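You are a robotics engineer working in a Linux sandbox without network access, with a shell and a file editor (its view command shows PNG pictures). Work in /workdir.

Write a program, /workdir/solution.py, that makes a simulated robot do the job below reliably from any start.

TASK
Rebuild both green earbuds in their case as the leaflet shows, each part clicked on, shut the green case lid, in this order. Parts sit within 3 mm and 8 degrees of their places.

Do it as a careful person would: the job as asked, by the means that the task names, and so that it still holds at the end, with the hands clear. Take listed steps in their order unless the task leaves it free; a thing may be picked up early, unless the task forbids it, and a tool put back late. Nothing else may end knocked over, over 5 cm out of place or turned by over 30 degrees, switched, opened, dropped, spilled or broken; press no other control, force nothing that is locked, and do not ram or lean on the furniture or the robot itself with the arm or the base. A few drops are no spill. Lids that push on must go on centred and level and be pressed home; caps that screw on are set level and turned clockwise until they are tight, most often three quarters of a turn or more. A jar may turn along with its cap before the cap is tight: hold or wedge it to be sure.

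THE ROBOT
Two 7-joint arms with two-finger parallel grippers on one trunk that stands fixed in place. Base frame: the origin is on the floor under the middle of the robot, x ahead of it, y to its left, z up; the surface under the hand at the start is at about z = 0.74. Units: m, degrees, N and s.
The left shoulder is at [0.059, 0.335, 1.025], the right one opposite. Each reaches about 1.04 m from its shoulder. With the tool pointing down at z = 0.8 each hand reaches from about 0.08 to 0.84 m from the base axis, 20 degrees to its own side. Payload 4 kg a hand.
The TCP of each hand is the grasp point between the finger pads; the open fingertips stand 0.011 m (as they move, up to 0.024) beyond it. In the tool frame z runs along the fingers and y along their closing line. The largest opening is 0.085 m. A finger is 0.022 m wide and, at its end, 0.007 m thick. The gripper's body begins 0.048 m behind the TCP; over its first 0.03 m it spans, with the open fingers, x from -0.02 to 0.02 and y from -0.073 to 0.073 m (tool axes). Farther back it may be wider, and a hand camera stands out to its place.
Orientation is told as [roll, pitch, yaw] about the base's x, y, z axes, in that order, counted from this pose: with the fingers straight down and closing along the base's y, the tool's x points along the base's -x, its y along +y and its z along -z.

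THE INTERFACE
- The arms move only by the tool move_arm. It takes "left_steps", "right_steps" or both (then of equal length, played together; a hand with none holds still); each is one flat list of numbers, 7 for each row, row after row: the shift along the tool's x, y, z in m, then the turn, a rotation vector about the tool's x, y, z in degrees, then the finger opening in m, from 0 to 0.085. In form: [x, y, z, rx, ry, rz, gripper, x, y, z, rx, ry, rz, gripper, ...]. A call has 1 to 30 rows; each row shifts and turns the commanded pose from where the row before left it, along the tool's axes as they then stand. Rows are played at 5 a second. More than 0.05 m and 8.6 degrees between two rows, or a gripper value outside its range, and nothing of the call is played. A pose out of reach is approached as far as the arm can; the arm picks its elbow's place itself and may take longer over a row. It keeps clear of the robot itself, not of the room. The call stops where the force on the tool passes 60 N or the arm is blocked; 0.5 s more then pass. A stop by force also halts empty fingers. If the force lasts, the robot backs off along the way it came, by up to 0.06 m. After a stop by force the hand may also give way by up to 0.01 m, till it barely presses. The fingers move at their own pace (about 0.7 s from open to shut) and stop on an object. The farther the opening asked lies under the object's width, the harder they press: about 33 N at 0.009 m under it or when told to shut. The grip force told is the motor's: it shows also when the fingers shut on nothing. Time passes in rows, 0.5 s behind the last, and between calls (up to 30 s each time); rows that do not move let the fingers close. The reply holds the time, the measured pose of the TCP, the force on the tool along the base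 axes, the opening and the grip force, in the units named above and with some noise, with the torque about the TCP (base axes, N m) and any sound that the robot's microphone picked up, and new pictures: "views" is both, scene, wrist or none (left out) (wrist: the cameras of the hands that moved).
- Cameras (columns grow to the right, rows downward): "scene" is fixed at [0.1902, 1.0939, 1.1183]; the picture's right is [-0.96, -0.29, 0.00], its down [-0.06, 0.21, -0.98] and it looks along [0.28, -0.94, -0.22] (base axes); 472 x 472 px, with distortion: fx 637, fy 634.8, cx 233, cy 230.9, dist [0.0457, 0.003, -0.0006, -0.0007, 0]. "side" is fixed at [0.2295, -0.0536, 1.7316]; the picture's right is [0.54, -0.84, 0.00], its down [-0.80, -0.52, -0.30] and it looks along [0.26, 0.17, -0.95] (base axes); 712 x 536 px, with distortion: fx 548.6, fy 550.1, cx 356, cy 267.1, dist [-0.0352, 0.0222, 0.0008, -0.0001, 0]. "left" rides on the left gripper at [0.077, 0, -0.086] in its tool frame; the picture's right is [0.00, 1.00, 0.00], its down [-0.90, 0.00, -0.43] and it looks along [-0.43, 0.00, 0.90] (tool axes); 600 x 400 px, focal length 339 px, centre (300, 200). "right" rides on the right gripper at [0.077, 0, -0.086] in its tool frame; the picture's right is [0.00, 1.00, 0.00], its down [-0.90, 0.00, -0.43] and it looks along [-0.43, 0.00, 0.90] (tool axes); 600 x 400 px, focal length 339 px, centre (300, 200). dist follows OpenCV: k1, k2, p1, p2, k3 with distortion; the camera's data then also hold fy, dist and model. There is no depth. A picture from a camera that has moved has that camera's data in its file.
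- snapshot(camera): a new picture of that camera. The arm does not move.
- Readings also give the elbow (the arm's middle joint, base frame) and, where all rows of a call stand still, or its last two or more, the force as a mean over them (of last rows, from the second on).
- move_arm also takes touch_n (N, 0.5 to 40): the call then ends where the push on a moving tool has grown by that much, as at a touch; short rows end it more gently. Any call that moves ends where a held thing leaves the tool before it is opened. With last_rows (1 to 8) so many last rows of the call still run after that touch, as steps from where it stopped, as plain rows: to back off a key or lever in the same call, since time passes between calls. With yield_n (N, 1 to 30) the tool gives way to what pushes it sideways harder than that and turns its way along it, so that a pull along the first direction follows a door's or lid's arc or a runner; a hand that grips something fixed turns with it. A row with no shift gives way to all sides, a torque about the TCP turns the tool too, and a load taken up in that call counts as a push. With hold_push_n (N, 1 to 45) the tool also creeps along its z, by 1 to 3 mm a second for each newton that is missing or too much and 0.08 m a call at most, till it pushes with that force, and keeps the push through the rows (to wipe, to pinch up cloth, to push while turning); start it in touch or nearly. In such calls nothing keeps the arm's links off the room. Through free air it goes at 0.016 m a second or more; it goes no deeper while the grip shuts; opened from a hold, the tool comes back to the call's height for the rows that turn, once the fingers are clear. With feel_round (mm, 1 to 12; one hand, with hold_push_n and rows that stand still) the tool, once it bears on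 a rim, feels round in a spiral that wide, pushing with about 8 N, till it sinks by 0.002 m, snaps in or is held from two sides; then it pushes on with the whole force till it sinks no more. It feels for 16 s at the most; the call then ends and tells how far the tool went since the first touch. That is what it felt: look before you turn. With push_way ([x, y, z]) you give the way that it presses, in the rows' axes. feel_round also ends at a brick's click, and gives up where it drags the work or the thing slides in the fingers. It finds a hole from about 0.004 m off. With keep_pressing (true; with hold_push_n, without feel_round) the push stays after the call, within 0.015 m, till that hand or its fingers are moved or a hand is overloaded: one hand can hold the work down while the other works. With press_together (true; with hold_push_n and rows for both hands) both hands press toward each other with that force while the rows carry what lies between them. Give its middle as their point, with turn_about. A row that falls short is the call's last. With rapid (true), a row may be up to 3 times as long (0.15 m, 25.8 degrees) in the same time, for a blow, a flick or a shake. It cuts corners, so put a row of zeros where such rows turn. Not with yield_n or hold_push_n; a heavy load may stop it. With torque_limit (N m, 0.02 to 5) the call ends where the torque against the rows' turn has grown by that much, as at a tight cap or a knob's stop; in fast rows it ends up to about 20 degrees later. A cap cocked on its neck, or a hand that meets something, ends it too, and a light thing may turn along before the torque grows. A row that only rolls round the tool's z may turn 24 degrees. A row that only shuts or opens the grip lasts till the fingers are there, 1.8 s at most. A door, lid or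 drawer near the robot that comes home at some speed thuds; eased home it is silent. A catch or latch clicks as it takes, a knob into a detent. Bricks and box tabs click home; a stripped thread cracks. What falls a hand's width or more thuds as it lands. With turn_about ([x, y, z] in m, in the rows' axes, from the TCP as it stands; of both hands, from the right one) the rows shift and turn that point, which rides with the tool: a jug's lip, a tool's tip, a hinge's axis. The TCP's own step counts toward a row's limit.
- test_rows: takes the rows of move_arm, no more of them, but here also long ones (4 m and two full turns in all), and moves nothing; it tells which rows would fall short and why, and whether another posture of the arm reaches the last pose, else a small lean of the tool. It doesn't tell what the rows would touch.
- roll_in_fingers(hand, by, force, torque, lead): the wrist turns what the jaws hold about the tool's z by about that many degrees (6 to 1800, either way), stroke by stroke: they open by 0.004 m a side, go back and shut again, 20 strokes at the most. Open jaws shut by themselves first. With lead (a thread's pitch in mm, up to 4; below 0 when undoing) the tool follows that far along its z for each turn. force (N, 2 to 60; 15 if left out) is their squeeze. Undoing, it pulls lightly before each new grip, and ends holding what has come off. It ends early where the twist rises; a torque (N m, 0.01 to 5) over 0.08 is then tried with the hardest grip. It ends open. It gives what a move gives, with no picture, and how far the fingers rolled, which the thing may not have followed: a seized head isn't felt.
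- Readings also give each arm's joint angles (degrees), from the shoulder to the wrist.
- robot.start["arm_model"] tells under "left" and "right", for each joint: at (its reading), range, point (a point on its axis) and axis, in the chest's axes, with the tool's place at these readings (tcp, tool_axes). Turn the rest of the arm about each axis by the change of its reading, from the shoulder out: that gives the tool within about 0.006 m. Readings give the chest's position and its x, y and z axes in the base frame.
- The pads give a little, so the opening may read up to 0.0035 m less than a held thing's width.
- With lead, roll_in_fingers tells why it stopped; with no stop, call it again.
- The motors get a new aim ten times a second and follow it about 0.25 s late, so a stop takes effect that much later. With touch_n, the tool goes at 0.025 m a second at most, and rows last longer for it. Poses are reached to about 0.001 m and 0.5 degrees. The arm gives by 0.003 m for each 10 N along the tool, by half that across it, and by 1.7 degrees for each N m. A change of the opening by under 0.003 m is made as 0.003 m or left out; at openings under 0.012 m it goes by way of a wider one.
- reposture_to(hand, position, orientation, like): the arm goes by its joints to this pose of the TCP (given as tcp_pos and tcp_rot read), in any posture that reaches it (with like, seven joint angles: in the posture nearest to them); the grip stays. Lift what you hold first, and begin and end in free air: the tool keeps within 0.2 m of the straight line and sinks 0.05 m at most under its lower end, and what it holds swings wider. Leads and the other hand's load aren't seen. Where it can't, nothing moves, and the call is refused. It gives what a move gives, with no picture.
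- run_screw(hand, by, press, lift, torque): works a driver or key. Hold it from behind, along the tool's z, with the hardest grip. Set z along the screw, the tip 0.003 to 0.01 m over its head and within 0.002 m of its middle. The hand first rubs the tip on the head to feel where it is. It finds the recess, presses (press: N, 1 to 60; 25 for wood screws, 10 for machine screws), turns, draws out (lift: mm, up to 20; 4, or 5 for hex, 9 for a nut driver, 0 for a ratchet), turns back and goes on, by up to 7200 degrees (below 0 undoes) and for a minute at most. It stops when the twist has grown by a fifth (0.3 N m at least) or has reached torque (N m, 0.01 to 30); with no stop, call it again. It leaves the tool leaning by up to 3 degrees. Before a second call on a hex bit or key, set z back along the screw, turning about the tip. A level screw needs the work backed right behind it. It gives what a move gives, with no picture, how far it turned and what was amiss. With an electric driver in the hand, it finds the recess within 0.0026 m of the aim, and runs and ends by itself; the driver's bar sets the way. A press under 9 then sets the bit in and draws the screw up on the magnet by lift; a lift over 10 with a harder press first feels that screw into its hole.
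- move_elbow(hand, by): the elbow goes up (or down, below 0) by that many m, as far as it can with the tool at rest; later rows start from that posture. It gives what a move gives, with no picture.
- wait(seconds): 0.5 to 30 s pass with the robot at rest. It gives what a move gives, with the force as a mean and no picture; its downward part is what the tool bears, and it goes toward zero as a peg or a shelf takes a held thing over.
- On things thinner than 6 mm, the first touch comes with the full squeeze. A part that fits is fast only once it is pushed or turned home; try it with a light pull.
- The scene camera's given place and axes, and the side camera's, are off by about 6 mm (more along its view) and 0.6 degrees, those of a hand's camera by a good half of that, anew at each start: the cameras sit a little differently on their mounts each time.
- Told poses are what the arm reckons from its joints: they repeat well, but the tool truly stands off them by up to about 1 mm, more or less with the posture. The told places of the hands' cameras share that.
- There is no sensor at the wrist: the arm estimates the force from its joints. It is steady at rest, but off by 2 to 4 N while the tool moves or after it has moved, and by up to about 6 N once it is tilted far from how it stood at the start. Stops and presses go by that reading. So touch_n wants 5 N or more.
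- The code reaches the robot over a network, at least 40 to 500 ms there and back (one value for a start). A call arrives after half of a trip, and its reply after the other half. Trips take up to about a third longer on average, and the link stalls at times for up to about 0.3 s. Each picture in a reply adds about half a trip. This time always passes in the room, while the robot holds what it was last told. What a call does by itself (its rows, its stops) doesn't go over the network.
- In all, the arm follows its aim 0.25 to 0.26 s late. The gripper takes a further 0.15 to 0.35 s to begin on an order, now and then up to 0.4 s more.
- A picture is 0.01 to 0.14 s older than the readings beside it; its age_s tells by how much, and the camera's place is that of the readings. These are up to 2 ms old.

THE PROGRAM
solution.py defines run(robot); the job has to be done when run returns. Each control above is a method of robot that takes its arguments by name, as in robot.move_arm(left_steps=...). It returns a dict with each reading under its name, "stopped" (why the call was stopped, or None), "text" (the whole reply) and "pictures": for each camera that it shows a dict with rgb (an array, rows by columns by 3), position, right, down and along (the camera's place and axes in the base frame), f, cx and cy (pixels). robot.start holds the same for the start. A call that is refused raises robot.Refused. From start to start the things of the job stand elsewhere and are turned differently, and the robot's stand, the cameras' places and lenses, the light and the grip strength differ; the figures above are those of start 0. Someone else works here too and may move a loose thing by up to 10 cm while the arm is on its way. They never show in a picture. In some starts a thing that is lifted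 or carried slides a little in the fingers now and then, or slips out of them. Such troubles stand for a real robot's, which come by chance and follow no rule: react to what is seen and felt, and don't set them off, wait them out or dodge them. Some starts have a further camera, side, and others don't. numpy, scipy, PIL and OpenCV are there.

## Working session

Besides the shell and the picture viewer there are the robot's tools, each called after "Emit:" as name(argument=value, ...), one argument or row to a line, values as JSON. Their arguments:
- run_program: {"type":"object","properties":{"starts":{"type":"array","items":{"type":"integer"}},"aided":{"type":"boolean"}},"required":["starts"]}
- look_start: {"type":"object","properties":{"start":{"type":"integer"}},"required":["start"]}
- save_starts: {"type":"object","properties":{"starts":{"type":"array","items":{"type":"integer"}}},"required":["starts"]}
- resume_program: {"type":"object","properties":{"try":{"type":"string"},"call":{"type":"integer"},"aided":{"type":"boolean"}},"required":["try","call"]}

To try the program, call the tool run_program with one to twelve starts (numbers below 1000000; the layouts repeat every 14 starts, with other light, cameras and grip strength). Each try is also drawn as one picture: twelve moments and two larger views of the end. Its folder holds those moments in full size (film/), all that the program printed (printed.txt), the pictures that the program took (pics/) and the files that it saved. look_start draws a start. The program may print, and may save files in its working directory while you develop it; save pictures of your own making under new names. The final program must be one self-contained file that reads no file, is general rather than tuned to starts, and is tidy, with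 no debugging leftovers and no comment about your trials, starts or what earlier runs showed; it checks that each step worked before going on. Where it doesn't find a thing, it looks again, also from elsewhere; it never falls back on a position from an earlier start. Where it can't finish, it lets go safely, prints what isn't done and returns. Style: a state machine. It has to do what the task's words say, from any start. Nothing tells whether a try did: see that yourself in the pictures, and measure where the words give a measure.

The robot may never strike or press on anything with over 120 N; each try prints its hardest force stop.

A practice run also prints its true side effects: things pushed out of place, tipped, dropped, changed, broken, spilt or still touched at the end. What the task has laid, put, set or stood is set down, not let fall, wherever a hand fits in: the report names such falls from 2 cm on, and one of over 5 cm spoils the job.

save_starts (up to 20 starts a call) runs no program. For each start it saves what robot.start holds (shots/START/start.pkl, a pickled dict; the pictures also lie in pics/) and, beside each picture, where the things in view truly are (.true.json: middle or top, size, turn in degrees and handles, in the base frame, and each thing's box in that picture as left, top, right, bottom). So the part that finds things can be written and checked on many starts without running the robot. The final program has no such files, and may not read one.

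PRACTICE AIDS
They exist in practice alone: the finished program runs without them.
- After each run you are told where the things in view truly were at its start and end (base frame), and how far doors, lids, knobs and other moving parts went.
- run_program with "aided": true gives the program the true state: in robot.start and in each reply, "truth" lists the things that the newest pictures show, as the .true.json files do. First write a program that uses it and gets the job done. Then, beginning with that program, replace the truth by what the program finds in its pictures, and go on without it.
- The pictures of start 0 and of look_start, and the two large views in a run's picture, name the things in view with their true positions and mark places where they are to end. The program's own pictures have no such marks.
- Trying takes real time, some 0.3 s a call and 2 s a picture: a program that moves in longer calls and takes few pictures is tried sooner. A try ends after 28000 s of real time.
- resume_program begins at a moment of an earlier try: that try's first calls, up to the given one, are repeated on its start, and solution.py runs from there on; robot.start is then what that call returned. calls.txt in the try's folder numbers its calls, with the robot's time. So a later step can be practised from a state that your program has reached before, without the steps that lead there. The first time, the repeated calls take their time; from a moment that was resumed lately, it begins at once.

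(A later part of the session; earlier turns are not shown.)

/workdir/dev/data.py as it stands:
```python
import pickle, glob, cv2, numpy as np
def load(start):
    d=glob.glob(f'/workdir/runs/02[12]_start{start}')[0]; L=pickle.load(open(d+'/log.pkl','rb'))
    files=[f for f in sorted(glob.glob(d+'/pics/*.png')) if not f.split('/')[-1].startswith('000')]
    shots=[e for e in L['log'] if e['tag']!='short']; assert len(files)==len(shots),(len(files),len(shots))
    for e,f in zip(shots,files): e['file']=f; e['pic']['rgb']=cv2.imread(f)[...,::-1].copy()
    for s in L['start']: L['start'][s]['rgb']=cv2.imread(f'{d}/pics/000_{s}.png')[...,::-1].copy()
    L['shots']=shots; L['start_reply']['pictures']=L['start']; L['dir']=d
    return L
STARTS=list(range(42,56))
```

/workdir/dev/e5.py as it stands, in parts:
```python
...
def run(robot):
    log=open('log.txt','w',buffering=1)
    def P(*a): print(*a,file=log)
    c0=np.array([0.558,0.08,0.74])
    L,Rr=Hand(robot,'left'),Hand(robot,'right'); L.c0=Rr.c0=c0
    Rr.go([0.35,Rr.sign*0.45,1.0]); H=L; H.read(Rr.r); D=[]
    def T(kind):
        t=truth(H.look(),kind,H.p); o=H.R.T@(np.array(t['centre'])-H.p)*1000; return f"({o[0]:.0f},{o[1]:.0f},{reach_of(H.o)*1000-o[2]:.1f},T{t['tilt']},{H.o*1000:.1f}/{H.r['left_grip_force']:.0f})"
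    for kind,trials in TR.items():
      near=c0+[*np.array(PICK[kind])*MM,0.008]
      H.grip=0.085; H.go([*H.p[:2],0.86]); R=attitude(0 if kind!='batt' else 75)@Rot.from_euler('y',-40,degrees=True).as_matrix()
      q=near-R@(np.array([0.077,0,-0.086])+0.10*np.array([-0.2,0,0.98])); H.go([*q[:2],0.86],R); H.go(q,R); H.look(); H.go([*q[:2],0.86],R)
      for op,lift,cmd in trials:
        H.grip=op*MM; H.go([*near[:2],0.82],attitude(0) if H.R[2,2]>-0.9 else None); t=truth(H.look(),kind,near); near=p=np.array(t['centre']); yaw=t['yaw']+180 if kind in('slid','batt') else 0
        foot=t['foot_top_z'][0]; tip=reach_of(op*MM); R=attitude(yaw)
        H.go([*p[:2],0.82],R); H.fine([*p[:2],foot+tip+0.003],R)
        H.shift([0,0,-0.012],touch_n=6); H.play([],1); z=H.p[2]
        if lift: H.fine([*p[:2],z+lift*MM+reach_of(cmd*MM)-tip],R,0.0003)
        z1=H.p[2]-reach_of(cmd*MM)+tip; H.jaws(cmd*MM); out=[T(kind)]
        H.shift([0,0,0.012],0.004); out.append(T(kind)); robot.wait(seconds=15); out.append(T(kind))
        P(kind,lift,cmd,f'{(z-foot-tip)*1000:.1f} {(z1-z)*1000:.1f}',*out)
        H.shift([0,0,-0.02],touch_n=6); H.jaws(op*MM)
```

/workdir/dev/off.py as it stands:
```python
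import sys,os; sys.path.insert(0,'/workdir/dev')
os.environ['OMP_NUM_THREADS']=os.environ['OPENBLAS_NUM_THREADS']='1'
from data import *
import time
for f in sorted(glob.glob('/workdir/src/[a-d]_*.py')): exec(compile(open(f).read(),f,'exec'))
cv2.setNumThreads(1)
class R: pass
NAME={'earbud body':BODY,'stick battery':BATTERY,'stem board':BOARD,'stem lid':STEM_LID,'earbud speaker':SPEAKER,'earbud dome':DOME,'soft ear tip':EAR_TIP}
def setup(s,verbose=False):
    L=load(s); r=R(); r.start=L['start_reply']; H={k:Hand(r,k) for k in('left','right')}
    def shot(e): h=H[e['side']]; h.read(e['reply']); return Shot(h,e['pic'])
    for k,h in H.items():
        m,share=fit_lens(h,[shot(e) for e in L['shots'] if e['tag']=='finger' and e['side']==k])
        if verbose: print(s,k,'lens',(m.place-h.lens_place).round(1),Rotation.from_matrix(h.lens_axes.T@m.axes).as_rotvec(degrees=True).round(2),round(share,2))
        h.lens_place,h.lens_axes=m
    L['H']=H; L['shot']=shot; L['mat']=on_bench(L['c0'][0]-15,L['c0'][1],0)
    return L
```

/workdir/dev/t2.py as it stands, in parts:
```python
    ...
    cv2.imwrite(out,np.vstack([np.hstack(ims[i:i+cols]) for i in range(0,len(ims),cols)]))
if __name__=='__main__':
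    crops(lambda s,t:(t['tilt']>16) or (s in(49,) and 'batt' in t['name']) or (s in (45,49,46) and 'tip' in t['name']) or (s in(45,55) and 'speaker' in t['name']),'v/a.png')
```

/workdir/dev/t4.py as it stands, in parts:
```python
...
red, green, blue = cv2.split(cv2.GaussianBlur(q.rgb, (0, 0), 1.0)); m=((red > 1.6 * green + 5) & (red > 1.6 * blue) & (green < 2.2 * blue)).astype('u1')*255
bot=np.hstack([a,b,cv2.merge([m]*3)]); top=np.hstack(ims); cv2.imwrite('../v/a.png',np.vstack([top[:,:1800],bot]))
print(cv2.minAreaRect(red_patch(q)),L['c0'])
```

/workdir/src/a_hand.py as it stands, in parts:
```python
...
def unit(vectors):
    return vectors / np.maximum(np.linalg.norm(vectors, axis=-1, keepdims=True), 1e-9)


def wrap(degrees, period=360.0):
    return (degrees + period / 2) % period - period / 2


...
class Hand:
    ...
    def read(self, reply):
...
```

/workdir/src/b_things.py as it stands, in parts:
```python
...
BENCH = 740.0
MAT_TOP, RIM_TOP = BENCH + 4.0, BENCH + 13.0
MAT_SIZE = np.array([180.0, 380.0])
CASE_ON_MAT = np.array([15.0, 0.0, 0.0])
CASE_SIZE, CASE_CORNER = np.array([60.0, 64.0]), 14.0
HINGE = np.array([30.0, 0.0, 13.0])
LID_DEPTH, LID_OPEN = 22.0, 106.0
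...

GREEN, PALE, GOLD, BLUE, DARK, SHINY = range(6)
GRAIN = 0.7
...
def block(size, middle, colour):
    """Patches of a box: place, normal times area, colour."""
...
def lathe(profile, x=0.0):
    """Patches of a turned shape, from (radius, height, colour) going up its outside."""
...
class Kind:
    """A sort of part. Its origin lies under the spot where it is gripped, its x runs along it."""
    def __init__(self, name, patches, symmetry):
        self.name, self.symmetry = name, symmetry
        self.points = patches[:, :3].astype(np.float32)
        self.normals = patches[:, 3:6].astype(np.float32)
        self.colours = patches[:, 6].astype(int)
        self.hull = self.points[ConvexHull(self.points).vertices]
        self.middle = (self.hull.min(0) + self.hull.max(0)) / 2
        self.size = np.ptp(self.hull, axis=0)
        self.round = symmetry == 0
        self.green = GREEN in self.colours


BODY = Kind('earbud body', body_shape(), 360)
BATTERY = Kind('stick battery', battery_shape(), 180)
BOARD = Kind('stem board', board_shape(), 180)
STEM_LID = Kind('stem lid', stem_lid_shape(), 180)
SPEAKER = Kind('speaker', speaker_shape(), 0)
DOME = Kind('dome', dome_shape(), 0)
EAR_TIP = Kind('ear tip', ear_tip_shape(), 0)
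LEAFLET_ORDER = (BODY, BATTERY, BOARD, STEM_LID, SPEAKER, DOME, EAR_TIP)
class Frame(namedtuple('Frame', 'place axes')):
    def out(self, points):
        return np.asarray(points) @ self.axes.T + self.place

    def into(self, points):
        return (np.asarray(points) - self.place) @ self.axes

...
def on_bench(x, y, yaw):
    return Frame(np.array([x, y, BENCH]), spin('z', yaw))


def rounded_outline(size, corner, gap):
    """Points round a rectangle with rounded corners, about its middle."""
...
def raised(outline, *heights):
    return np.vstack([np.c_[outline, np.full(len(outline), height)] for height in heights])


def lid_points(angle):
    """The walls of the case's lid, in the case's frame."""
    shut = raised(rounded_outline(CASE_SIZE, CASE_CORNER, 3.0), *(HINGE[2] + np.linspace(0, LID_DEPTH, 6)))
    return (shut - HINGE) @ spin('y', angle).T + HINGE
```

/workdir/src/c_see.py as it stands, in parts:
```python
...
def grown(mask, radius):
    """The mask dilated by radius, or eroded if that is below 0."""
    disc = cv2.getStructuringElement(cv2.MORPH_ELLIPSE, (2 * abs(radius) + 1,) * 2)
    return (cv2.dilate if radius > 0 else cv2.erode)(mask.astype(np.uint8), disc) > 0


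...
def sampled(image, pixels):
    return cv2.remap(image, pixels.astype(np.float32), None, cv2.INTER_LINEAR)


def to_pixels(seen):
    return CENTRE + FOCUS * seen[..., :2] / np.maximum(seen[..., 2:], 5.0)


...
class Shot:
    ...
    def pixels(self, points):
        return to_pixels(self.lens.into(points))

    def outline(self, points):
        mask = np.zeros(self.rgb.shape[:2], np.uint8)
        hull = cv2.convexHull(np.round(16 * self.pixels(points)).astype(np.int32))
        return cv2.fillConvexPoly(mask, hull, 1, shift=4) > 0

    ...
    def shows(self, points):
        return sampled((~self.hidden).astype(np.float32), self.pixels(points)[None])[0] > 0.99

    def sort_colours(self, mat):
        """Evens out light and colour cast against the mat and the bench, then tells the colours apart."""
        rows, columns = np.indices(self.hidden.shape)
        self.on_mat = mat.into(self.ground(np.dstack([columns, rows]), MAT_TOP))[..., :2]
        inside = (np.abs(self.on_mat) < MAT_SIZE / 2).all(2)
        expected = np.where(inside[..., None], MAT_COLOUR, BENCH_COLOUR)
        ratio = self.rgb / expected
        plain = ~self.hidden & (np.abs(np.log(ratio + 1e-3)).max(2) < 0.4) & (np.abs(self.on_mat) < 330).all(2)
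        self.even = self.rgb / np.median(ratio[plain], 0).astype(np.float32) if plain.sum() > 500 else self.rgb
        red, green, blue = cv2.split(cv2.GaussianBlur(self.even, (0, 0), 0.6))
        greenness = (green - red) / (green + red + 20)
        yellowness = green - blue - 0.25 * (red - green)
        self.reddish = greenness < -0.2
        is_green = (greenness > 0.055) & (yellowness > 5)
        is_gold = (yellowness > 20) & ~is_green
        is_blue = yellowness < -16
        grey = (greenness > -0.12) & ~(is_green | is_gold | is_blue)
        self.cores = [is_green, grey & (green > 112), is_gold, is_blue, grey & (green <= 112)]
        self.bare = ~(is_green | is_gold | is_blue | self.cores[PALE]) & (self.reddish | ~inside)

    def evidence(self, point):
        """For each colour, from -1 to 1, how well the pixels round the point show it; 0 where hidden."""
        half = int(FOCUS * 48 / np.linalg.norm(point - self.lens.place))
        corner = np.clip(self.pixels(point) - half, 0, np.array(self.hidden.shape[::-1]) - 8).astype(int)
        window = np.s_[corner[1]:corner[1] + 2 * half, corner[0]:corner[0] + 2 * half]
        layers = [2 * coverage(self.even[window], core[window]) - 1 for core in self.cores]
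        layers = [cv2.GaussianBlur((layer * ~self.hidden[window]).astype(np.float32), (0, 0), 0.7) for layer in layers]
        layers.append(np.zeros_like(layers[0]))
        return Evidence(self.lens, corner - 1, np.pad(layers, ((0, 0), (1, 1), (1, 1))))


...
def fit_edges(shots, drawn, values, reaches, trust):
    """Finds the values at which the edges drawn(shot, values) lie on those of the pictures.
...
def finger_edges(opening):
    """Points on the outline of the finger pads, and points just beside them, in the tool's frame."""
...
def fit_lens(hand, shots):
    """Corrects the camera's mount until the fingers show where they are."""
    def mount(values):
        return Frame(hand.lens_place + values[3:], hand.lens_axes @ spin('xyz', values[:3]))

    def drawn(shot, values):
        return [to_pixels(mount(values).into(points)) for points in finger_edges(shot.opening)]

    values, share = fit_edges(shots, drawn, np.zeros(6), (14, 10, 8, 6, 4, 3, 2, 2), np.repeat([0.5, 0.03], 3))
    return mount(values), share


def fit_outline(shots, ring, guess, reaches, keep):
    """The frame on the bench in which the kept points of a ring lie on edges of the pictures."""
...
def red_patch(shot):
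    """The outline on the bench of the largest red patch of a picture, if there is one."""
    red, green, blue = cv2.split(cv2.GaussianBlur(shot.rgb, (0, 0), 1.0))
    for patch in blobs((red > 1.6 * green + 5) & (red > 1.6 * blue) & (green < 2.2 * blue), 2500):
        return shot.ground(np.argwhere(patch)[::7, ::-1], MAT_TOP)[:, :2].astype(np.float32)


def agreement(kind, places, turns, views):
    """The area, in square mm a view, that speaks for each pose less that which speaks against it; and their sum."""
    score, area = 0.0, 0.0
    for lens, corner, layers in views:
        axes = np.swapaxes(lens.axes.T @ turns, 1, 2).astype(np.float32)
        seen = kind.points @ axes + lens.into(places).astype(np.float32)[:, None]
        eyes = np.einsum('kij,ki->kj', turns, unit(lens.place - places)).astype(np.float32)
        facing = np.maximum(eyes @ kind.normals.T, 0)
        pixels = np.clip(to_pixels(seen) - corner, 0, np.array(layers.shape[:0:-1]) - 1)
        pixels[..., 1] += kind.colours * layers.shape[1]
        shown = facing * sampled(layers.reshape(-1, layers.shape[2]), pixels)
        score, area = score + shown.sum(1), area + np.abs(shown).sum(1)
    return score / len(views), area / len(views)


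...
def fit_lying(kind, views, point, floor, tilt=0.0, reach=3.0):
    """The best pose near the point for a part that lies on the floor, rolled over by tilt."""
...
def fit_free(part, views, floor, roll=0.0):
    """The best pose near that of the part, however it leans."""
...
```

View /workdir/v/a.png

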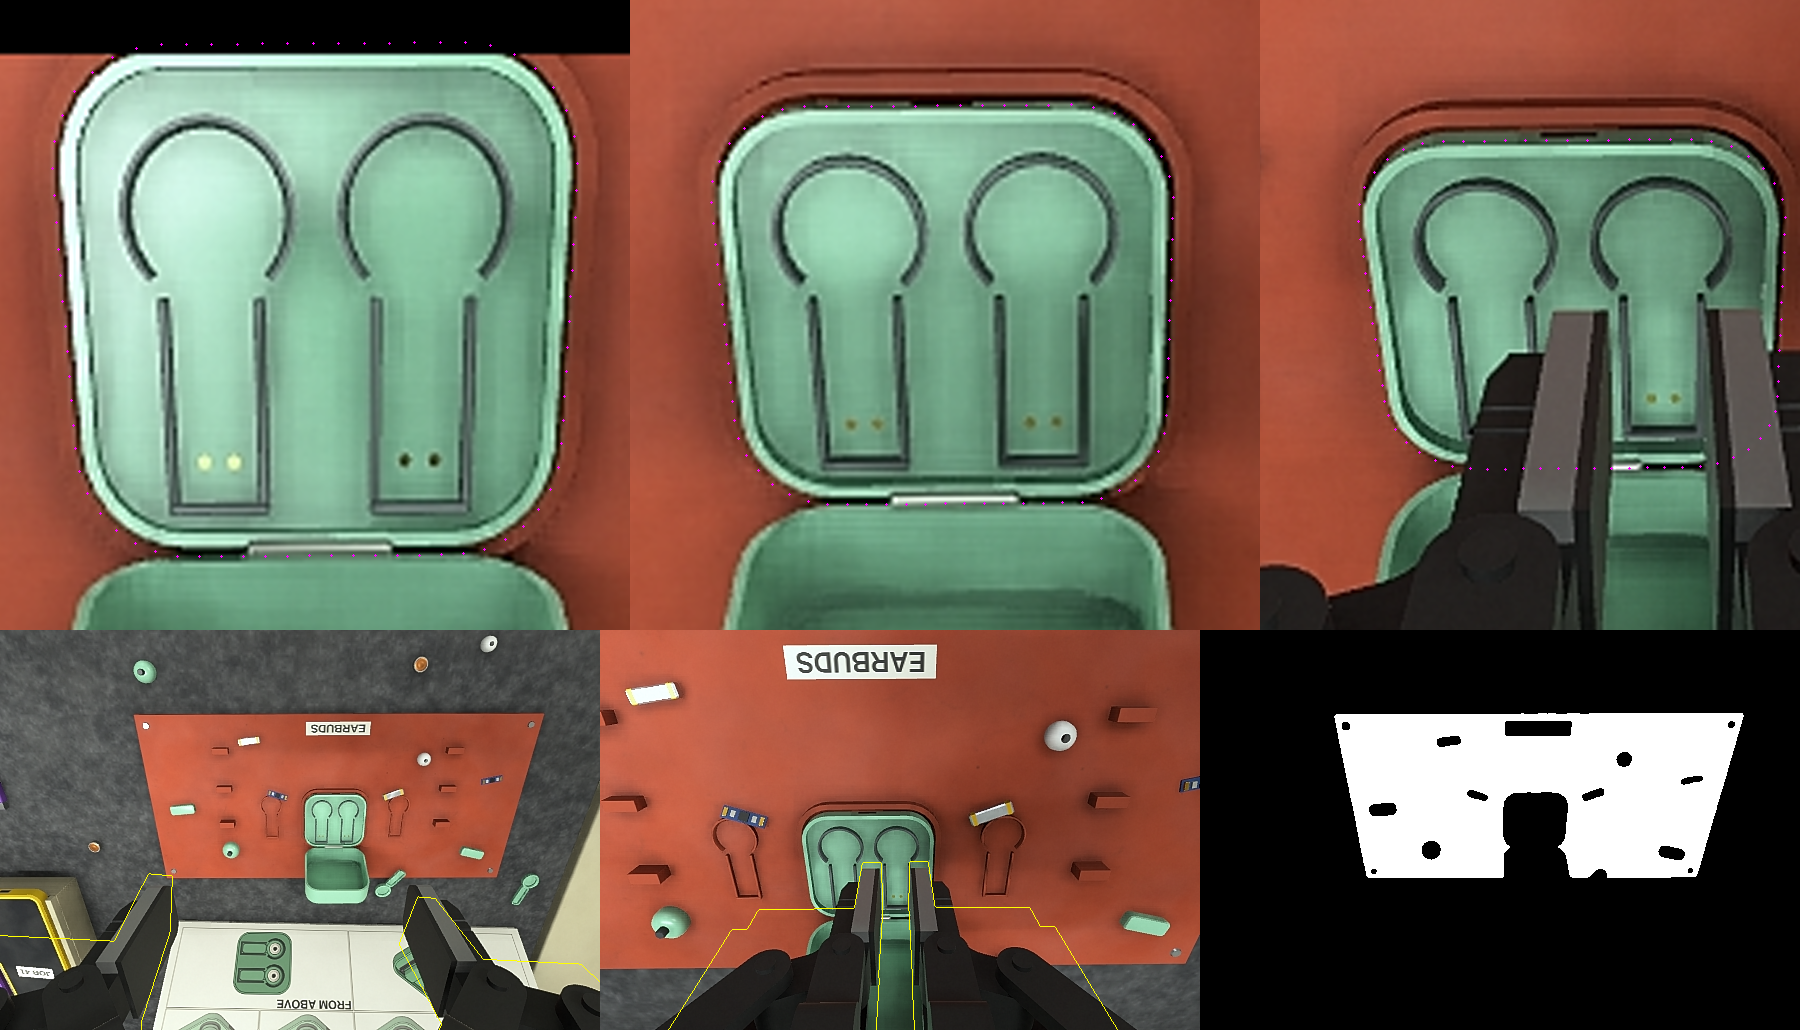

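```bash
cd /workdir && python3 - <<'EOF'
import re
p='src/c_see.py'; s=open(p).read()
old=s[s.index("    values, share = fit_edges(shots, drawn, np.zeros(6)"):s.index("    return mount(values), share")]
new='''    shifts = np.array(list(product(np.arange(-6, 6.1, 0.75), np.arange(-6, 6.1, 0.75), np.arange(-15, 15.1, 1.5))))
    lined_up = 0
    for shot in shots:
        redness = cv2.GaussianBlur(np.clip(shot.rgb[..., 0] - shot.rgb[..., 1], 20, 50), (0, 0), 2.0)
        seen = mount(np.zeros(6)).into(finger_edges(shot.opening)[0])
        lined_up += sampled(np.hypot(*np.gradient(redness)), to_pixels(seen - shifts[:, None])).sum(1)
    start = np.r_[0, 0, 0, hand.lens_axes @ shifts[np.argmax(lined_up)]]
    values, share = fit_edges(shots, drawn, start, (5, 4, 3, 2, 2), np.repeat([0.5, 0.03], 3))
'''
s=s.replace(old,new); open(p,'w').write(s)
p='src/b_things.py'; s=open(p).read(); s=s.replace("np.array([60.0, 64.0]), 14.0","np.array([58.0, 62.0]), 13.0"); open(p,'w').write(s)
EOF
cd dev && cat > t3.py <<'EOF'
from off import *
np.set_printoptions(suppress=True,linewidth=200)
SZ=[];D=[]
for s in STARTS:
    L=setup(s,True); c0=L['c0']
    for k in('left','right'):
        S=lambda tag:[L['shot'](e) for e in L['shots'] if e['tag']==tag and e['side']==k]
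        p=red_patch(S('over')[0]); (cx,cy),(w,h),a=cv2.minAreaRect(p)
        ring=raised(rounded_outline(MAT_SIZE,1.0,6.0),4.0)
        m,sh=fit_outline(S('over')+S('survey')[:3],ring,on_bench(cx,cy,wrap(a,90)),(6,4,2,2),np.ones(len(ring),bool))
        ring=raised(rounded_outline(CASE_SIZE,CASE_CORNER,1.5),13.0); out=[]; d=[(m.place-L['mat'].place)[:2]]
        for q in S('case')[-1:]+S('hover'):
            c,s2=fit_outline([q],ring,Frame(m.out(CASE_ON_MAT),m.axes),(4,3,2,2),ring[:,0]<20); out.append(f'{(c.place-c0)[:2].round(2)} {c.yaw:.1f} {s2:.2f}'); d.append((c.place-c0)[:2])
        D.append(d)
        q=S('case')[-1]; keep=np.abs(ring[:,1])>12; keep|=ring[:,0]<0
        def drawn(shot,v):
            r=ring*[v[3]/58,v[4]/62,1]; return [shot.pixels(on_bench(*v[:3]).out(x[keep])) for x in (r,r+0.02*(np.roll(r,-1,0)-np.roll(r,1,0)))]
        v,_=fit_edges([q],drawn,np.array([*c.place[:2],0,58,62]),(3,2,2),0.01); SZ.append(v[3:])
        print('   mat',(m.place-L['mat'].place)[:2].round(2),round(m.yaw,2),round(sh,2),'|',' | '.join(out),v[3:].round(1))
print(np.median(SZ,0),np.std(SZ,0)); D=np.array(D); print(D.mean(0).round(2),D.std(0).round(2),(D[:,2]-D[:,1]).std(0),(D[:,1]-D[:,0]).std(0))
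EOF
python3 t3.py | paste - - - - | sed 's/  */ /g' | cut -c1-330
```

```text
42 left lens [0.5 0.3 0.1] [-0.11 -0.29 -0.32] 0.98	42 right lens [-4.8 -1.5 7.4] [ 0.3 -0.41 0.1 ] 0.98	 mat [-0.59 0.55] 0.07 0.92 | [-0.75 0.72] 0.1 1.00 | [-0.33 0.65] -0.0 0.98 [58.4 62.3]	 mat [-0.52 -0.3 ] -0.01 0.92 | [-0.7 0.08] -0.1 1.00 | [-0.18 -0.03] 0.0 0.87 [58.5 62.3]
43 left lens [-2.5 1.2 1.9] [-0.05 0.06 0.35] 0.98	43 right lens [ 0.1 -0.2 -1.3] [-0.02 -0.4 -0.01] 0.97	 mat [0.37 0.73] 0.18 0.86 | [0.19 0.96] 0.2 1.00 | [0.48 1.01] 0.1 0.97 [58.2 62. ]	 mat [-0.46 0.78] 0.0 0.9 | [-0.78 1.02] 0.2 0.96 | [-0.63 0.45] -0.2 0.93 [58.6 62.4]
44 left lens [ 2.2 1.3 -2.4] [-0.08 0.12 0.55] 0.98	44 right lens [ 2.6 4.4 -4.6] [-0.16 -0.11 0.25] 0.98	 mat [-0.14 0.01] 0.04 0.91 | [-0.26 0.37] -0.1 0.99 | [0.04 0.05] -0.1 0.98 [58.2 62. ]	 mat [ 0.69 -0.36] -0.07 0.91 | [ 0.09 -0.31] -0.0 1.00 | [ 0.15 -0.42] -0.2 0.98 [58.5 62.2]
45 left lens [ 1.7 -0.9 -2.4] [ 0.05 0.27 -0.21] 0.96	45 right lens [ 0.7 1.8 -1.6] [ 0.4 -0.35 -0.37] 0.96	 mat [-0.39 0.11] 0.01 0.88 | [-0.38 0.21] 0.2 0.98 | [-0.01 0.19] -0.2 0.96 [58.4 62.2]	 mat [ 0.54 -0.1 ] 0.01 0.86 | [-0.1 0.31] 0.2 0.91 | [ 0.72 -0.22] -0.0 0.82 [58.8 62.5]
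46 left lens [ 3.9 0.1 -5.1] [-0.21 0.04 -0.17] 0.95	46 right lens [-4. -4.8 7.9] [-0.07 0.02 0.2 ] 0.95	 mat [ 0.64 -0.21] 0.11 0.89 | [ 0.24 -0.25] 0.1 1.00 | [ 0.37 -0.11] -0.1 0.95 [58.4 62.2]	 mat [-0.44 0.3 ] -0.05 0.88 | [-0.67 0.25] 0.2 1.00 | [-0.3 0.27] -0.2 0.98 [58.5 62.3]
47 left lens [-1. 0.6 -0.2] [ 0.5 0.45 -0.01] 0.97	47 right lens [-2.9 -2.5 2.6] [ 0.55 -0.45 0.02] 0.99	 mat [-0.32 -0.07] -0.02 0.87 | [-0.48 0.04] 0.1 1.00 | [-0.12 -0.04] -0.1 0.98 [58.5 62.3]	 mat [-0.29 -0.89] 0.01 0.9 | [-0.57 -0.7 ] 0.2 0.99 | [-0.26 -1.02] -0.4 0.95 [58.6 62.3]
48 left lens [-2.3 -0.2 3.7] [ 0.11 0.44 -0.09] 0.97	48 right lens [-1.1 0.6 -1. ] [ 0.3 -0.07 -0.06] 0.96	 mat [-0.59 -0.11] -0.02 0.91 | [-0.79 0.11] -0.2 1.00 | [-0.52 0.2 ] -0.1 0.99 [58.4 62.1]	 mat [ 0.23 -0.59] -0.03 0.92 | [-0.19 -0.59] -0.0 1.00 | [ 0.37 -0.7 ] -0.1 0.96 [58.5 62.2]
49 left lens [1.8 1.2 1.9] [ 0.33 -0.34 0.02] 0.97	49 right lens [ 2.2 0.5 -0.7] [-0.23 -0.04 0.03] 0.95	 mat [0.53 0.48] 0.1 0.92 | [-0.03 0.48] 0.1 1.00 | [0.28 0.28] -0.1 0.98 [58.4 62.2]	 mat [ 0.27 -0.42] 0.1 0.87 | [-0.04 -0.63] 0.4 1.00 | [ 0.46 -0.57] 0.1 0.84 [58.6 62.3]
50 left lens [-2.4 -3.5 1.1] [-0.02 -0.05 -0.03] 0.95	50 right lens [4.3 2.4 0.6] [-0.3 -0.04 -0.16] 0.97	 mat [-0.3 0.04] -0.04 0.93 | [-0.44 0.09] -0.1 1.00 | [-0.17 0.11] -0.2 0.88 [58.5 62.4]	 mat [-0.54 -0.31] -0.02 0.92 | [-0.74 -0.31] -0.4 0.99 | [-0.52 -0.79] -0.1 0.97 [58.3 62.3]
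51 left lens [1.7 0. 4.6] [ 0.16 -0.09 0.32] 0.94	51 right lens [ 3.6 -1.4 -4.9] [-0.23 0.47 -0.11] 0.92	 mat [ 1.06 -0.33] -0.01 0.88 | [ 0.7 -0.2] 0.1 1.00 | [ 1.04 -0.59] -0.1 0.82 [58.6 62.4]	 mat [-0.7 -0.2] 0.03 0.89 | [-0.56 -0.33] 0.2 0.93 | [-0.49 -0.43] -0.0 0.96 [58.5 62.6]
52 left lens [2.4 2.2 1.3] [-0.14 0.09 -0.03] 0.96	52 right lens [ 1.9 -2.5 -6.7] [ 0.01 -0.38 0.1 ] 0.95	 mat [-0.79 -0.15] -0.0 0.83 | [-0.77 0.01] -0.1 1.00 | [-0.53 0.15] -0.0 0.99 [58.2 62. ]	 mat [-0.49 0.09] 0.11 0.91 | [-0.59 0.03] 0.0 0.93 | [-0.2 -0.11] 0.0 0.85 [58.6 62.6]
53 left lens [ 5.1 -0.8 2.2] [-0.35 -0.23 -0.18] 0.96	53 right lens [ 1.6 -4.4 -4.7] [-0.02 0.01 -0.4 ] 0.95	 mat [0.24 0.03] 0.04 0.89 | [-0.31 -0. ] -0.2 1.00 | [-0.16 0.09] -0.2 0.98 [58.5 62.3]	 mat [-0.56 0.79] 0.12 0.89 | [-0.76 0.98] 0.3 1.00 | [-0.44 0.87] 0.1 0.96 [58.5 62.2]
54 left lens [ 1.9 1.2 -3.8] [ 0.4 -0.03 -0.11] 0.98	54 right lens [ 1.3 -1.9 2.5] [-0.2 -0.46 0.22] 0.96	 mat [-0.1 -0.08] 0.02 0.88 | [-0.68 0.07] -0.0 1.00 | [-0.18 -0.12] -0.1 0.98 [58.5 62.1]	 mat [ 0.2 -0.52] -0.09 0.89 | [-0.29 -0.34] -0.2 1.00 | [-0.02 -0.48] -0.1 0.98 [58.4 62.2]
55 left lens [-1.7 -2.5 0.6] [-0.23 -0.16 0.23] 0.98	55 right lens [ 1.8 3. -2.6] [-0.1 -0.27 0.2 ] 0.96	 mat [-0.16 0.21] 0.01 0.9 | [-0.43 -0.12] 0.2 1.00 | [-0.32 -0.1 ] -0.1 0.98 [58.4 62.1]	 mat [ 0. -0.09] -0.01 0.91 | [-0.77 0.12] 0.1 1.00 | [-0.54 -0.01] -0.2 1.00 [58.5 62.3]
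[58.48856856 62.25708912] [0.12553253 0.15427506]	[[-0.09 -0.02]	 [-0.39 0.07]	 [-0.07 -0.05]] [[0.48 0.4 ]
 [0.37 0.45]	 [0.41 0.47]] [0.1606432 0.1912099] [0.21612481 0.168411 ]		
```

```bash
cd /workdir && sed -i 's/np.array(\[58.0, 62.0\]), 13.0/np.array([58.4, 62.2]), 13.0/' src/b_things.py && cd dev && cat > prep.py <<'EOF'
from off import *
import pickle
def prep(s):
    L=setup(s); out=[]; mats={}
    for k in('left','right'):
        S=lambda tag:[L['shot'](e) for e in L['shots'] if e['tag']==tag and e['side']==k]
        ring=raised(rounded_outline(MAT_SIZE,1.0,6.0),4.0); mats[k]=fit_outline(S('over')+S('survey')[:3],ring,L['mat'],(4,2,2),np.ones(len(ring),bool))[0]
    for t in L['parts']:
        es=[e for e in L['shots'] if e['tag']=='look' and e['part']==t]
        p=1000*np.array(t['centre'])
        if len(es)<2 or not all(any(u['name']==t['name'] and u['centre']==t['centre'] for u in e['reply']['truth']) or not any(u['name']==t['name'] and np.linalg.norm(np.array(u['centre'])*1000-p)<110 and u not in L['parts'][:0] and False for u in e['reply']['truth']) for e in es): continue
        if not any(any(u['name']==t['name'] and u['centre']==t['centre'] for u in e['reply']['truth']) for e in es[-2:]): continue
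        mat=mats[es[0]['side']]; views=[]; rg=[]
        for e in es:
            q=L['shot'](e); case=Frame(mat.out(CASE_ON_MAT),mat.axes)
            q.hidden|=grown(q.outline(case.out(lid_points(LID_OPEN))),2)|grown(q.outline(case.out(raised(rounded_outline(CASE_SIZE,CASE_CORNER,3),8,13))),2)
            if not q.shows(p[None])[0]: continue
            q.sort_colours(mat); v=q.evidence(p); views.append((tuple(v.lens),v.corner,v.layers)); h,w=v.layers.shape[1:]
            rg.append(np.pad(q.even,((1,1),(1,1),(0,0)))[v.corner[1]+1:v.corner[1]+1+h,v.corner[0]+1:v.corner[0]+1+w].clip(0,255).astype('u1'))
        if views: out.append(dict(s=s,t=t,views=views,rgb=rg,off=mat.place-L['mat'].place,rel=p-L['c0']))
    return out
if __name__=='__main__':
    from multiprocessing import Pool
    A=sum(Pool(2).map(prep,STARTS),[]); pickle.dump(A,open('/tmp/looks.pkl','wb')); print(len(A))
EOF
time python3 prep.py; cat > t5.py <<'EOF'
from off import *
import pickle
np.set_printoptions(suppress=True,linewidth=200)
A=pickle.load(open('/tmp/looks.pkl','rb'))
for a in A: a['views']=[Evidence(Frame(*l),c,y) for l,c,y in a['views']]; a['kind']=NAME[a['t']['name']]
def floor_of(a): return MAT_TOP if -105<a['rel'][0]<75 and abs(a['rel'][1])<190 else BENCH
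def overlay(a,part,n=150):
    out=[]
    for v,rgb in zip(a['views'],a['rgb']):
        u=to_pixels(v.lens.into(part.frame.out(part.kind.middle)))-v.corner; k=n/ (FOCUS*max(26,part.kind.size[0]+6)/np.linalg.norm(v.lens.place-part.frame.place)); M=np.array([[k,0,n/2-k*u[0]],[0,k,n/2-k*u[1]]])
        im=cv2.warpAffine(rgb,M,(n,n),flags=cv2.INTER_CUBIC)[...,::-1].copy(); P=part.frame.out(part.kind.points); vis=(part.kind.normals@part.frame.axes.T)@(v.lens.place-part.frame.place)>0
        cols=np.array([(0,200,0),(255,255,255),(0,200,255),(255,80,0),(60,60,60),(0,0,0)]); ly=np.clip(v.layers,0,1); cm=np.tensordot(ly,cols,(0,0)).clip(0,255).astype('u1'); cm=cv2.warpAffine(cm,M,(n,n))
        for p,c in zip(((to_pixels(v.lens.into(P))-v.corner)@M[:,:2].T+M[:,2])[vis],part.kind.colours[vis]):
            x,y=np.round(p).astype(int)
            if 0<=x<n and 0<=y<n: cm[y,x]=(255,0,255) if c not in(GOLD,DARK) else (0,0,255)
        out.append(np.vstack([im,cm]))
    while len(out)<3: out.append(out[0]*0)
    im=np.hstack(out); cv2.putText(im,f"{a['s']} T{a['t']['tilt']} fit{part.frame.tilt:.0f} m{part.match:.2f}",(2,11),0,0.4,(0,255,255),1); return im
def sheet(ims,cols=4,f='../v/a.png'):
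    while len(ims)%cols: ims.append(ims[0]*0)
    cv2.imwrite(f,np.vstack([np.hstack(ims[i:i+cols]) for i in range(0,len(ims),cols)]))
if __name__=='__main__':
  ims=[]
  for kind in LEAFLET_ORDER:
    E=[];t0=time.time()
    for a in A:
        if a['kind'] is not kind or a['t']['tilt']>0 or a['t']['foot_top_z'][0]>0.7445: continue
        p=1000*np.array(a['t']['centre']); f=fit_lying(kind,a['views'],p+[1.5,-1,0],floor_of(a)); g=fit_free(f,a['views'],floor_of(a))
        d=f.frame.out(kind.middle)-p-a['off']; dg=g.frame.out(kind.middle)-f.frame.out(kind.middle)
        E.append([d[0],d[1],wrap(f.frame.yaw-a['t']['yaw']-(180 if kind is BODY else 0),kind.symmetry) if kind.symmetry else 0,f.score,f.match,g.score-f.score,g.frame.tilt,*dg])
        if len(E) in(1,9) or (len(E)==5 and kind in(BATTERY,BOARD)): ims.append(overlay(a,f))
    E=np.array(E); print(kind.name,len(kind.points),len(E),round((time.time()-t0)/len(E),2),'\n  mean',E.mean(0).round(2),'\n  std ',E.std(0).round(2),'\n  max ',np.abs(E).max(0).round(2),'minmatch',E[:,4].min().round(2))
  sheet(ims)
EOF
python3 t5.py
```

```text
192
earbud body 3179 25 0.12 
  mean [  0.62  -0.02  -0.18 418.23   0.9    7.82   4.46  -0.19  -0.     0.97] 
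  std  [ 0.46  0.42  0.42 44.66  0.04  5.72  4.71  0.14  0.09  0.59] 
  max  [  1.82   1.01   1.13 473.29   0.96  21.62  15.26   0.57   0.26   2.55] minmatch 0.82
stick battery 1008 22 0.05 
  mean [ 0.23 -0.03 -0.12 52.45  0.5   3.5   9.68 -0.09  0.01  0.75] 
  std  [ 0.44  0.27  0.44 22.55  0.21  2.06  4.91  0.07  0.11  0.31] 
  max  [ 1.07  0.47  0.8  69.86  0.66  9.29 22.29  0.32  0.38  1.34] minmatch -0.34
stem board 743 11 0.04 
  mean [ 0.22 -0.04 -0.24 32.55  0.42 10.37  4.64 -0.23 -0.02  1.1 ] 
  std  [0.31 0.37 0.32 9.67 0.13 5.16 1.02 0.09 0.08 0.35] 
  max  [ 0.71  0.64  1.13 48.95  0.64 21.74  6.99  0.39  0.15  1.79] minmatch 0.22
stem lid 1808 25 0.05 
  mean [  0.31   0.04  -0.03 190.86   0.84   1.55   5.65  -0.08   0.01   0.3 ] 
  std  [ 0.41  0.37  0.42 38.19  0.17  1.03  3.11  0.1   0.03  0.34] 
  max  [  1.14   0.73   0.82 216.49   0.93   4.6   13.25   0.36   0.11   0.96] minmatch 0.06
speaker 948 27 0.03 
  mean [ 0.23  0.01  0.   70.77  0.94  1.87  2.74 -0.01  0.    0.48] 
  std  [0.42 0.3  0.   6.66 0.06 1.27 1.81 0.05 0.03 0.26] 
  max  [ 1.14  0.65  0.   80.92  1.    5.77  8.98  0.1   0.06  0.98] minmatch 0.73
dome 1689 24 0.04 
  mean [  0.35   0.05   0.   184.24   0.86   9.43   2.53  -0.37  -0.03   1.8 ] 
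  std  [ 0.49  0.43  0.   33.97  0.15  2.63  0.69  0.09  0.09  0.33] 
  max  [  1.14   0.8    0.   214.98   0.95  13.91   3.69   0.55   0.28   2.48] minmatch 0.16
ear tip 846 26 0.03 
  mean [ 0.4  -0.09  0.   84.03  0.92  6.13  3.05 -0.3  -0.    1.26] 
  std  [0.4  0.34 0.   6.58 0.04 2.54 1.57 0.12 0.12 0.39] 
  max  [ 1.12  0.7   0.   95.99  0.99 11.17  8.78  0.74  0.56  2.46] minmatch 0.83
real	0m27.250s
user	0m45.009s
sys	0m2.613s
```

View /workdir/v/a.png

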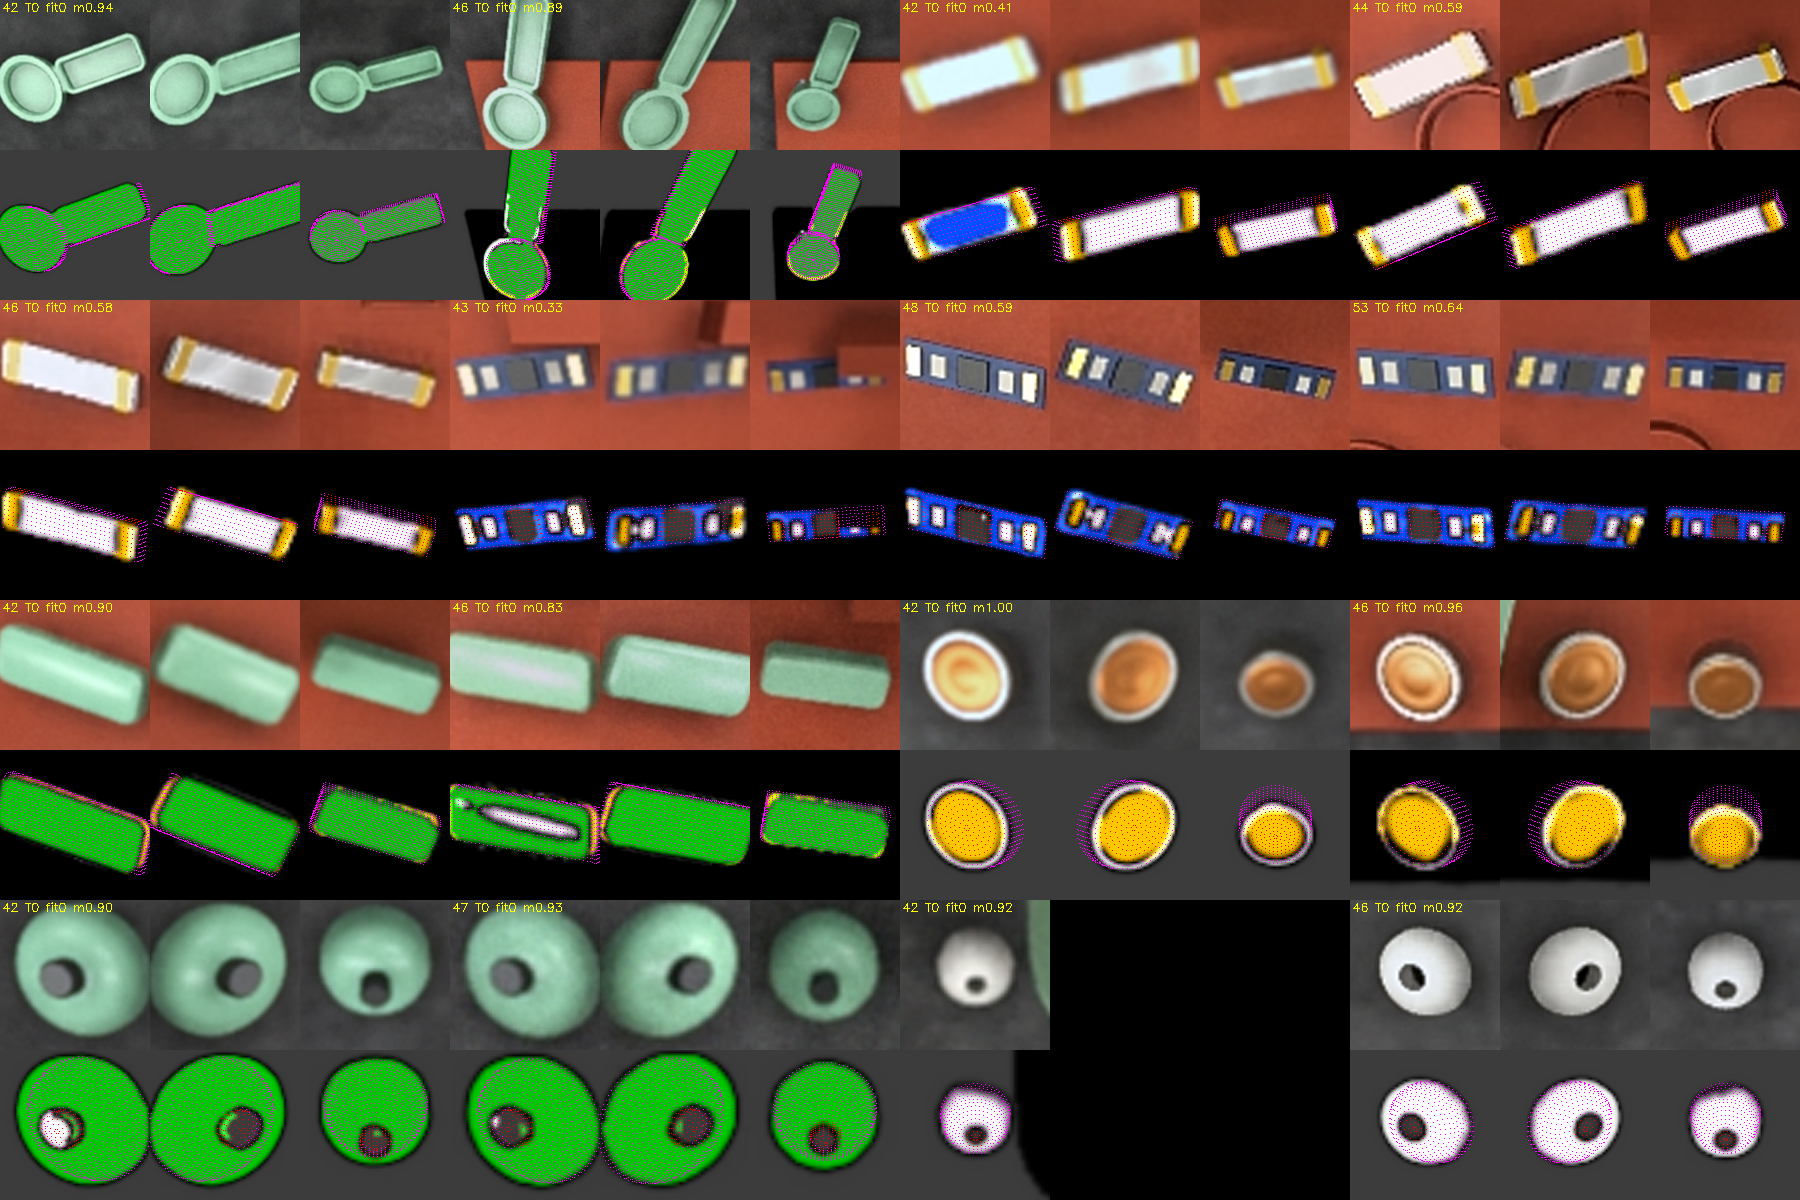

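```bash
cd /workdir && python3 - <<'EOF'
p='src/c_see.py'; s=open(p).read()
old=s[s.index("        self.even = self.rgb / np.median"):s.index("    def evidence")]
new='''        gain = np.median(ratio[plain], 0) if plain.sum() > 500 else np.ones(3)
        glare = np.clip((self.rgb.max(2, keepdims=True) - 235) / 20, 0, 1)
        self.even = (self.rgb / (gain + glare * (gain.mean() - gain))).astype(np.float32)
        red, green, blue = cv2.split(cv2.GaussianBlur(self.even, (0, 0), 0.6))
        greenness = (green - red) / (green + red + 20)
        yellowness = green - blue - 0.25 * (red - green)
        is_green = (greenness > 0.05) & (yellowness > 5)
        is_green |= grown(grown(is_green, 6), -6) & (green > 150) & (greenness > -0.05)
        is_gold = (yellowness > 20) & ~grown(is_green, 2)
        is_blue = (yellowness < -16) & (green < 150)
        is_grey = (greenness > -0.12) & ~(is_green | is_gold | is_blue)
        is_pale = is_grey & (green > 112) & ~grown(is_green, 1)
        is_dark = is_grey & (green <= 112)
        self.cores = [is_green, is_pale, is_gold, is_blue, is_dark, is_pale | is_gold, is_grey]
        self.bare = ~(is_green | is_gold | is_blue | is_pale | is_dark & inside)

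'''
s=s.replace(old,new)
s=s.replace("        layers.append(np.zeros_like(layers[0]))\n","")
s=s.replace("""    score, area = 0.0, 0.0
    for lens""","""    score, area = 0.0, 0.0
    skyward = np.clip(2.5 * turns[:, 2].astype(np.float32) @ unit(kind.normals).T - 0.75, 0, 1)
    weights = np.where(kind.metal, skyward, np.float32(1))
    for lens""").replace("facing = np.maximum(eyes @ kind.normals.T, 0)","facing = weights * np.maximum(eyes @ kind.normals.T, 0)")
open(p,'w').write(s)
p='src/b_things.py'; s=open(p).read()
s=s.replace("GREEN, PALE, GOLD, BLUE, DARK, SHINY = range(6)","GREEN, PALE, GOLD, BLUE, DARK, LIGHT, GREY, METAL = range(8)   # metal is pale where it faces up")
s=s.replace("        self.colours = patches[:, 6].astype(int)\n","        self.metal = patches[:, 6] == METAL\n        self.colours = np.where(self.metal, PALE, patches[:, 6]).astype(int)\n").replace("SHINY","METAL")
open(p,'w').write(s)
EOF
cd dev && sed -i 's/(60,60,60),(0,0,0)\]/(60,60,60),(0,0,0),(0,0,0)]/' t5.py && python3 prep.py && cat > t6.py <<'EOF'
from t5 import *
def slab(L,W,H,c,z0=0,top=(0,0,1),x=0):
    p=block((L,W,H),(0,0,H/2),GREEN)
    return p
def body(v):
    L,W,H,r0,r1,h1,hx,sx=v
    return np.vstack([block((L,W,H),(sx,0,H/2),GREEN),lathe([(0,0,GREEN),(r0,0,GREEN),(r1,2,GREEN),(r1,h1,GREEN),(0,h1,GREEN)],hx)])
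def batt(v):
    L,W,H,a,b=v; ps=[block((2*a,W,H),(0,0,H/2),METAL)]
    for s in(-1,1): ps+=[block((b-a,W,H),(s*(a+b)/2,0,H/2),GOLD),block((L/2-b,W,H),(s*(L/2+b)/2,0,H/2),METAL)]
    p=np.vstack(ps); return p[(p[:,3]==0)|(np.abs(p[:,0])>L/2-0.01)]
def board(v):
    L,W,H,c,ch,x1,l1,w1,h1,x2,l2,w2,h2=v
    plate=block((L,W,H),(0,0,H/2),BLUE); fitted=[(0,c,c,ch,GREY)]
    for side in(-1,1): fitted+=[(side*x1,l1,w1,h1,LIGHT),(side*x2,l2,w2,h2,LIGHT)]
    pieces=[]
    for x,l,w,h,col in fitted:
        piece=block((l,w,h),(x,0,H+h/2),col); pieces.append(piece[piece[:,5]>0])
        under=piece[piece[:,5]>0].copy(); 
        plate=plate[~((np.abs(plate[:,0]-x)<l/2)&(np.abs(plate[:,1])<w/2)&(plate[:,5]>0))]
    return np.vstack([plate]+pieces)
def slid(v):
    L,W,H,a,b=v; p=block((L,W,H),(0,0,H/2),GREEN); p[:,:2]*=1-np.clip(p[:,2:3]-(H-2),0,2)/2*[2*a/L,2*b/W]; return p
def spk(v):
    r,h,r2,h2=v; return lathe([(0,0,METAL),(r,0,METAL),(r,h,METAL),(r2,h,GOLD),(0,h2,GOLD)])
def dome(v):
    r0,r1,r2,r3,z4,rn,zn=v; return lathe([(0,0,GREEN),(r0,0,GREEN),(r1,2.5,GREEN),(r2,5,GREEN),(r3,7.5,GREEN),(rn,z4,GREY),(rn,zn,GREY),(0,zn,GREY)])
def tip(v):
    r0,r1,r2,r3,z4,rn=v; return lathe([(0,0,DARK),(3,0,PALE),(r0,0,PALE),(r1,2.5,PALE),(r2,5,PALE),(r3,7,PALE),(rn,z4,DARK),(0,z4,DARK)])
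J={'body':(BODY,body,[26.2,9.6,4,8.2,9,5,-22.3,0]),'batt':(BATTERY,batt,[20.7,6,4,7.6,9.6]),'slid':(STEM_LID,slid,[25,9.6,5.5,.5,.6]),'spk':(SPEAKER,spk,[6.1,5.8,5,6.4]),'dome':(DOME,dome,[9,8.55,7.6,5.7,9.5,2.5,13]),'tip':(EAR_TIP,tip,[6,5.8,5,3.7,8,1.9])}
def tune(name):
    kind,make,v=J[name]; v=np.array(v,float)
    S=[a for a in A if a['kind'] is kind and a['t']['tilt']==0 and a['t']['foot_top_z'][0]<0.7445 and len(a['views'])==3]
    for it,step in enumerate((.4,.3,.2,.15,.1)):
        K=Kind(name,make(v),kind.symmetry); F=[(a,fit_lying(K,a['views'],1000*np.array(a['t']['centre']),floor_of(a))) for a in S]; F=[(a,f) for a,f in F if f.match>0.5]
        def sc(v):
            K=Kind(name,make(v),kind.symmetry); return np.mean([agreement(K,f.frame.place[None],f.frame.axes[None],a['views'])[0][0] for a,f in F])
        best=sc(v)
        for rep in range(2):
          for i in range(len(v)):
            for d in(step,-step):
                w=v.copy(); w[i]+=d; c=sc(w)
                if c>best: v,best=w,c; break
    return name,len(F),v.round(2),round(best,1)
if __name__=='__main__':
    from multiprocessing import Pool
    for r in Pool(2).map(tune,list(J),1): print(*r)
EOF
time python3 t6.py
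```

```text
192
body 23 [ 27.7    8.75   6.2    8.25   9.1    5.7  -21.15  -2.3 ] 481.3
batt 20 [20.1  5.8  4.2  7.3 10. ] 79.8
slid 22 [26.5 11.5  3.9  2.8  2.9] 274.2
spk 24 [6.1 6.2 5.1 5. ] 77.8
dome 22 [ 9.05  8.15  9.15  6.25 11.45  2.9  11.8 ] 230.4
tip 23 [5.4 6.1 6.  3.6 8.5 1.7] 94.5/workdir/src/b_things.py:30: RuntimeWarning: invalid value encountered in divide
  normal = side * np.eye(3)[axis] * np.prod(size) / size[axis] / len(places)

real	0m17.296s
user	0m31.809s
sys	0m1.334s
```

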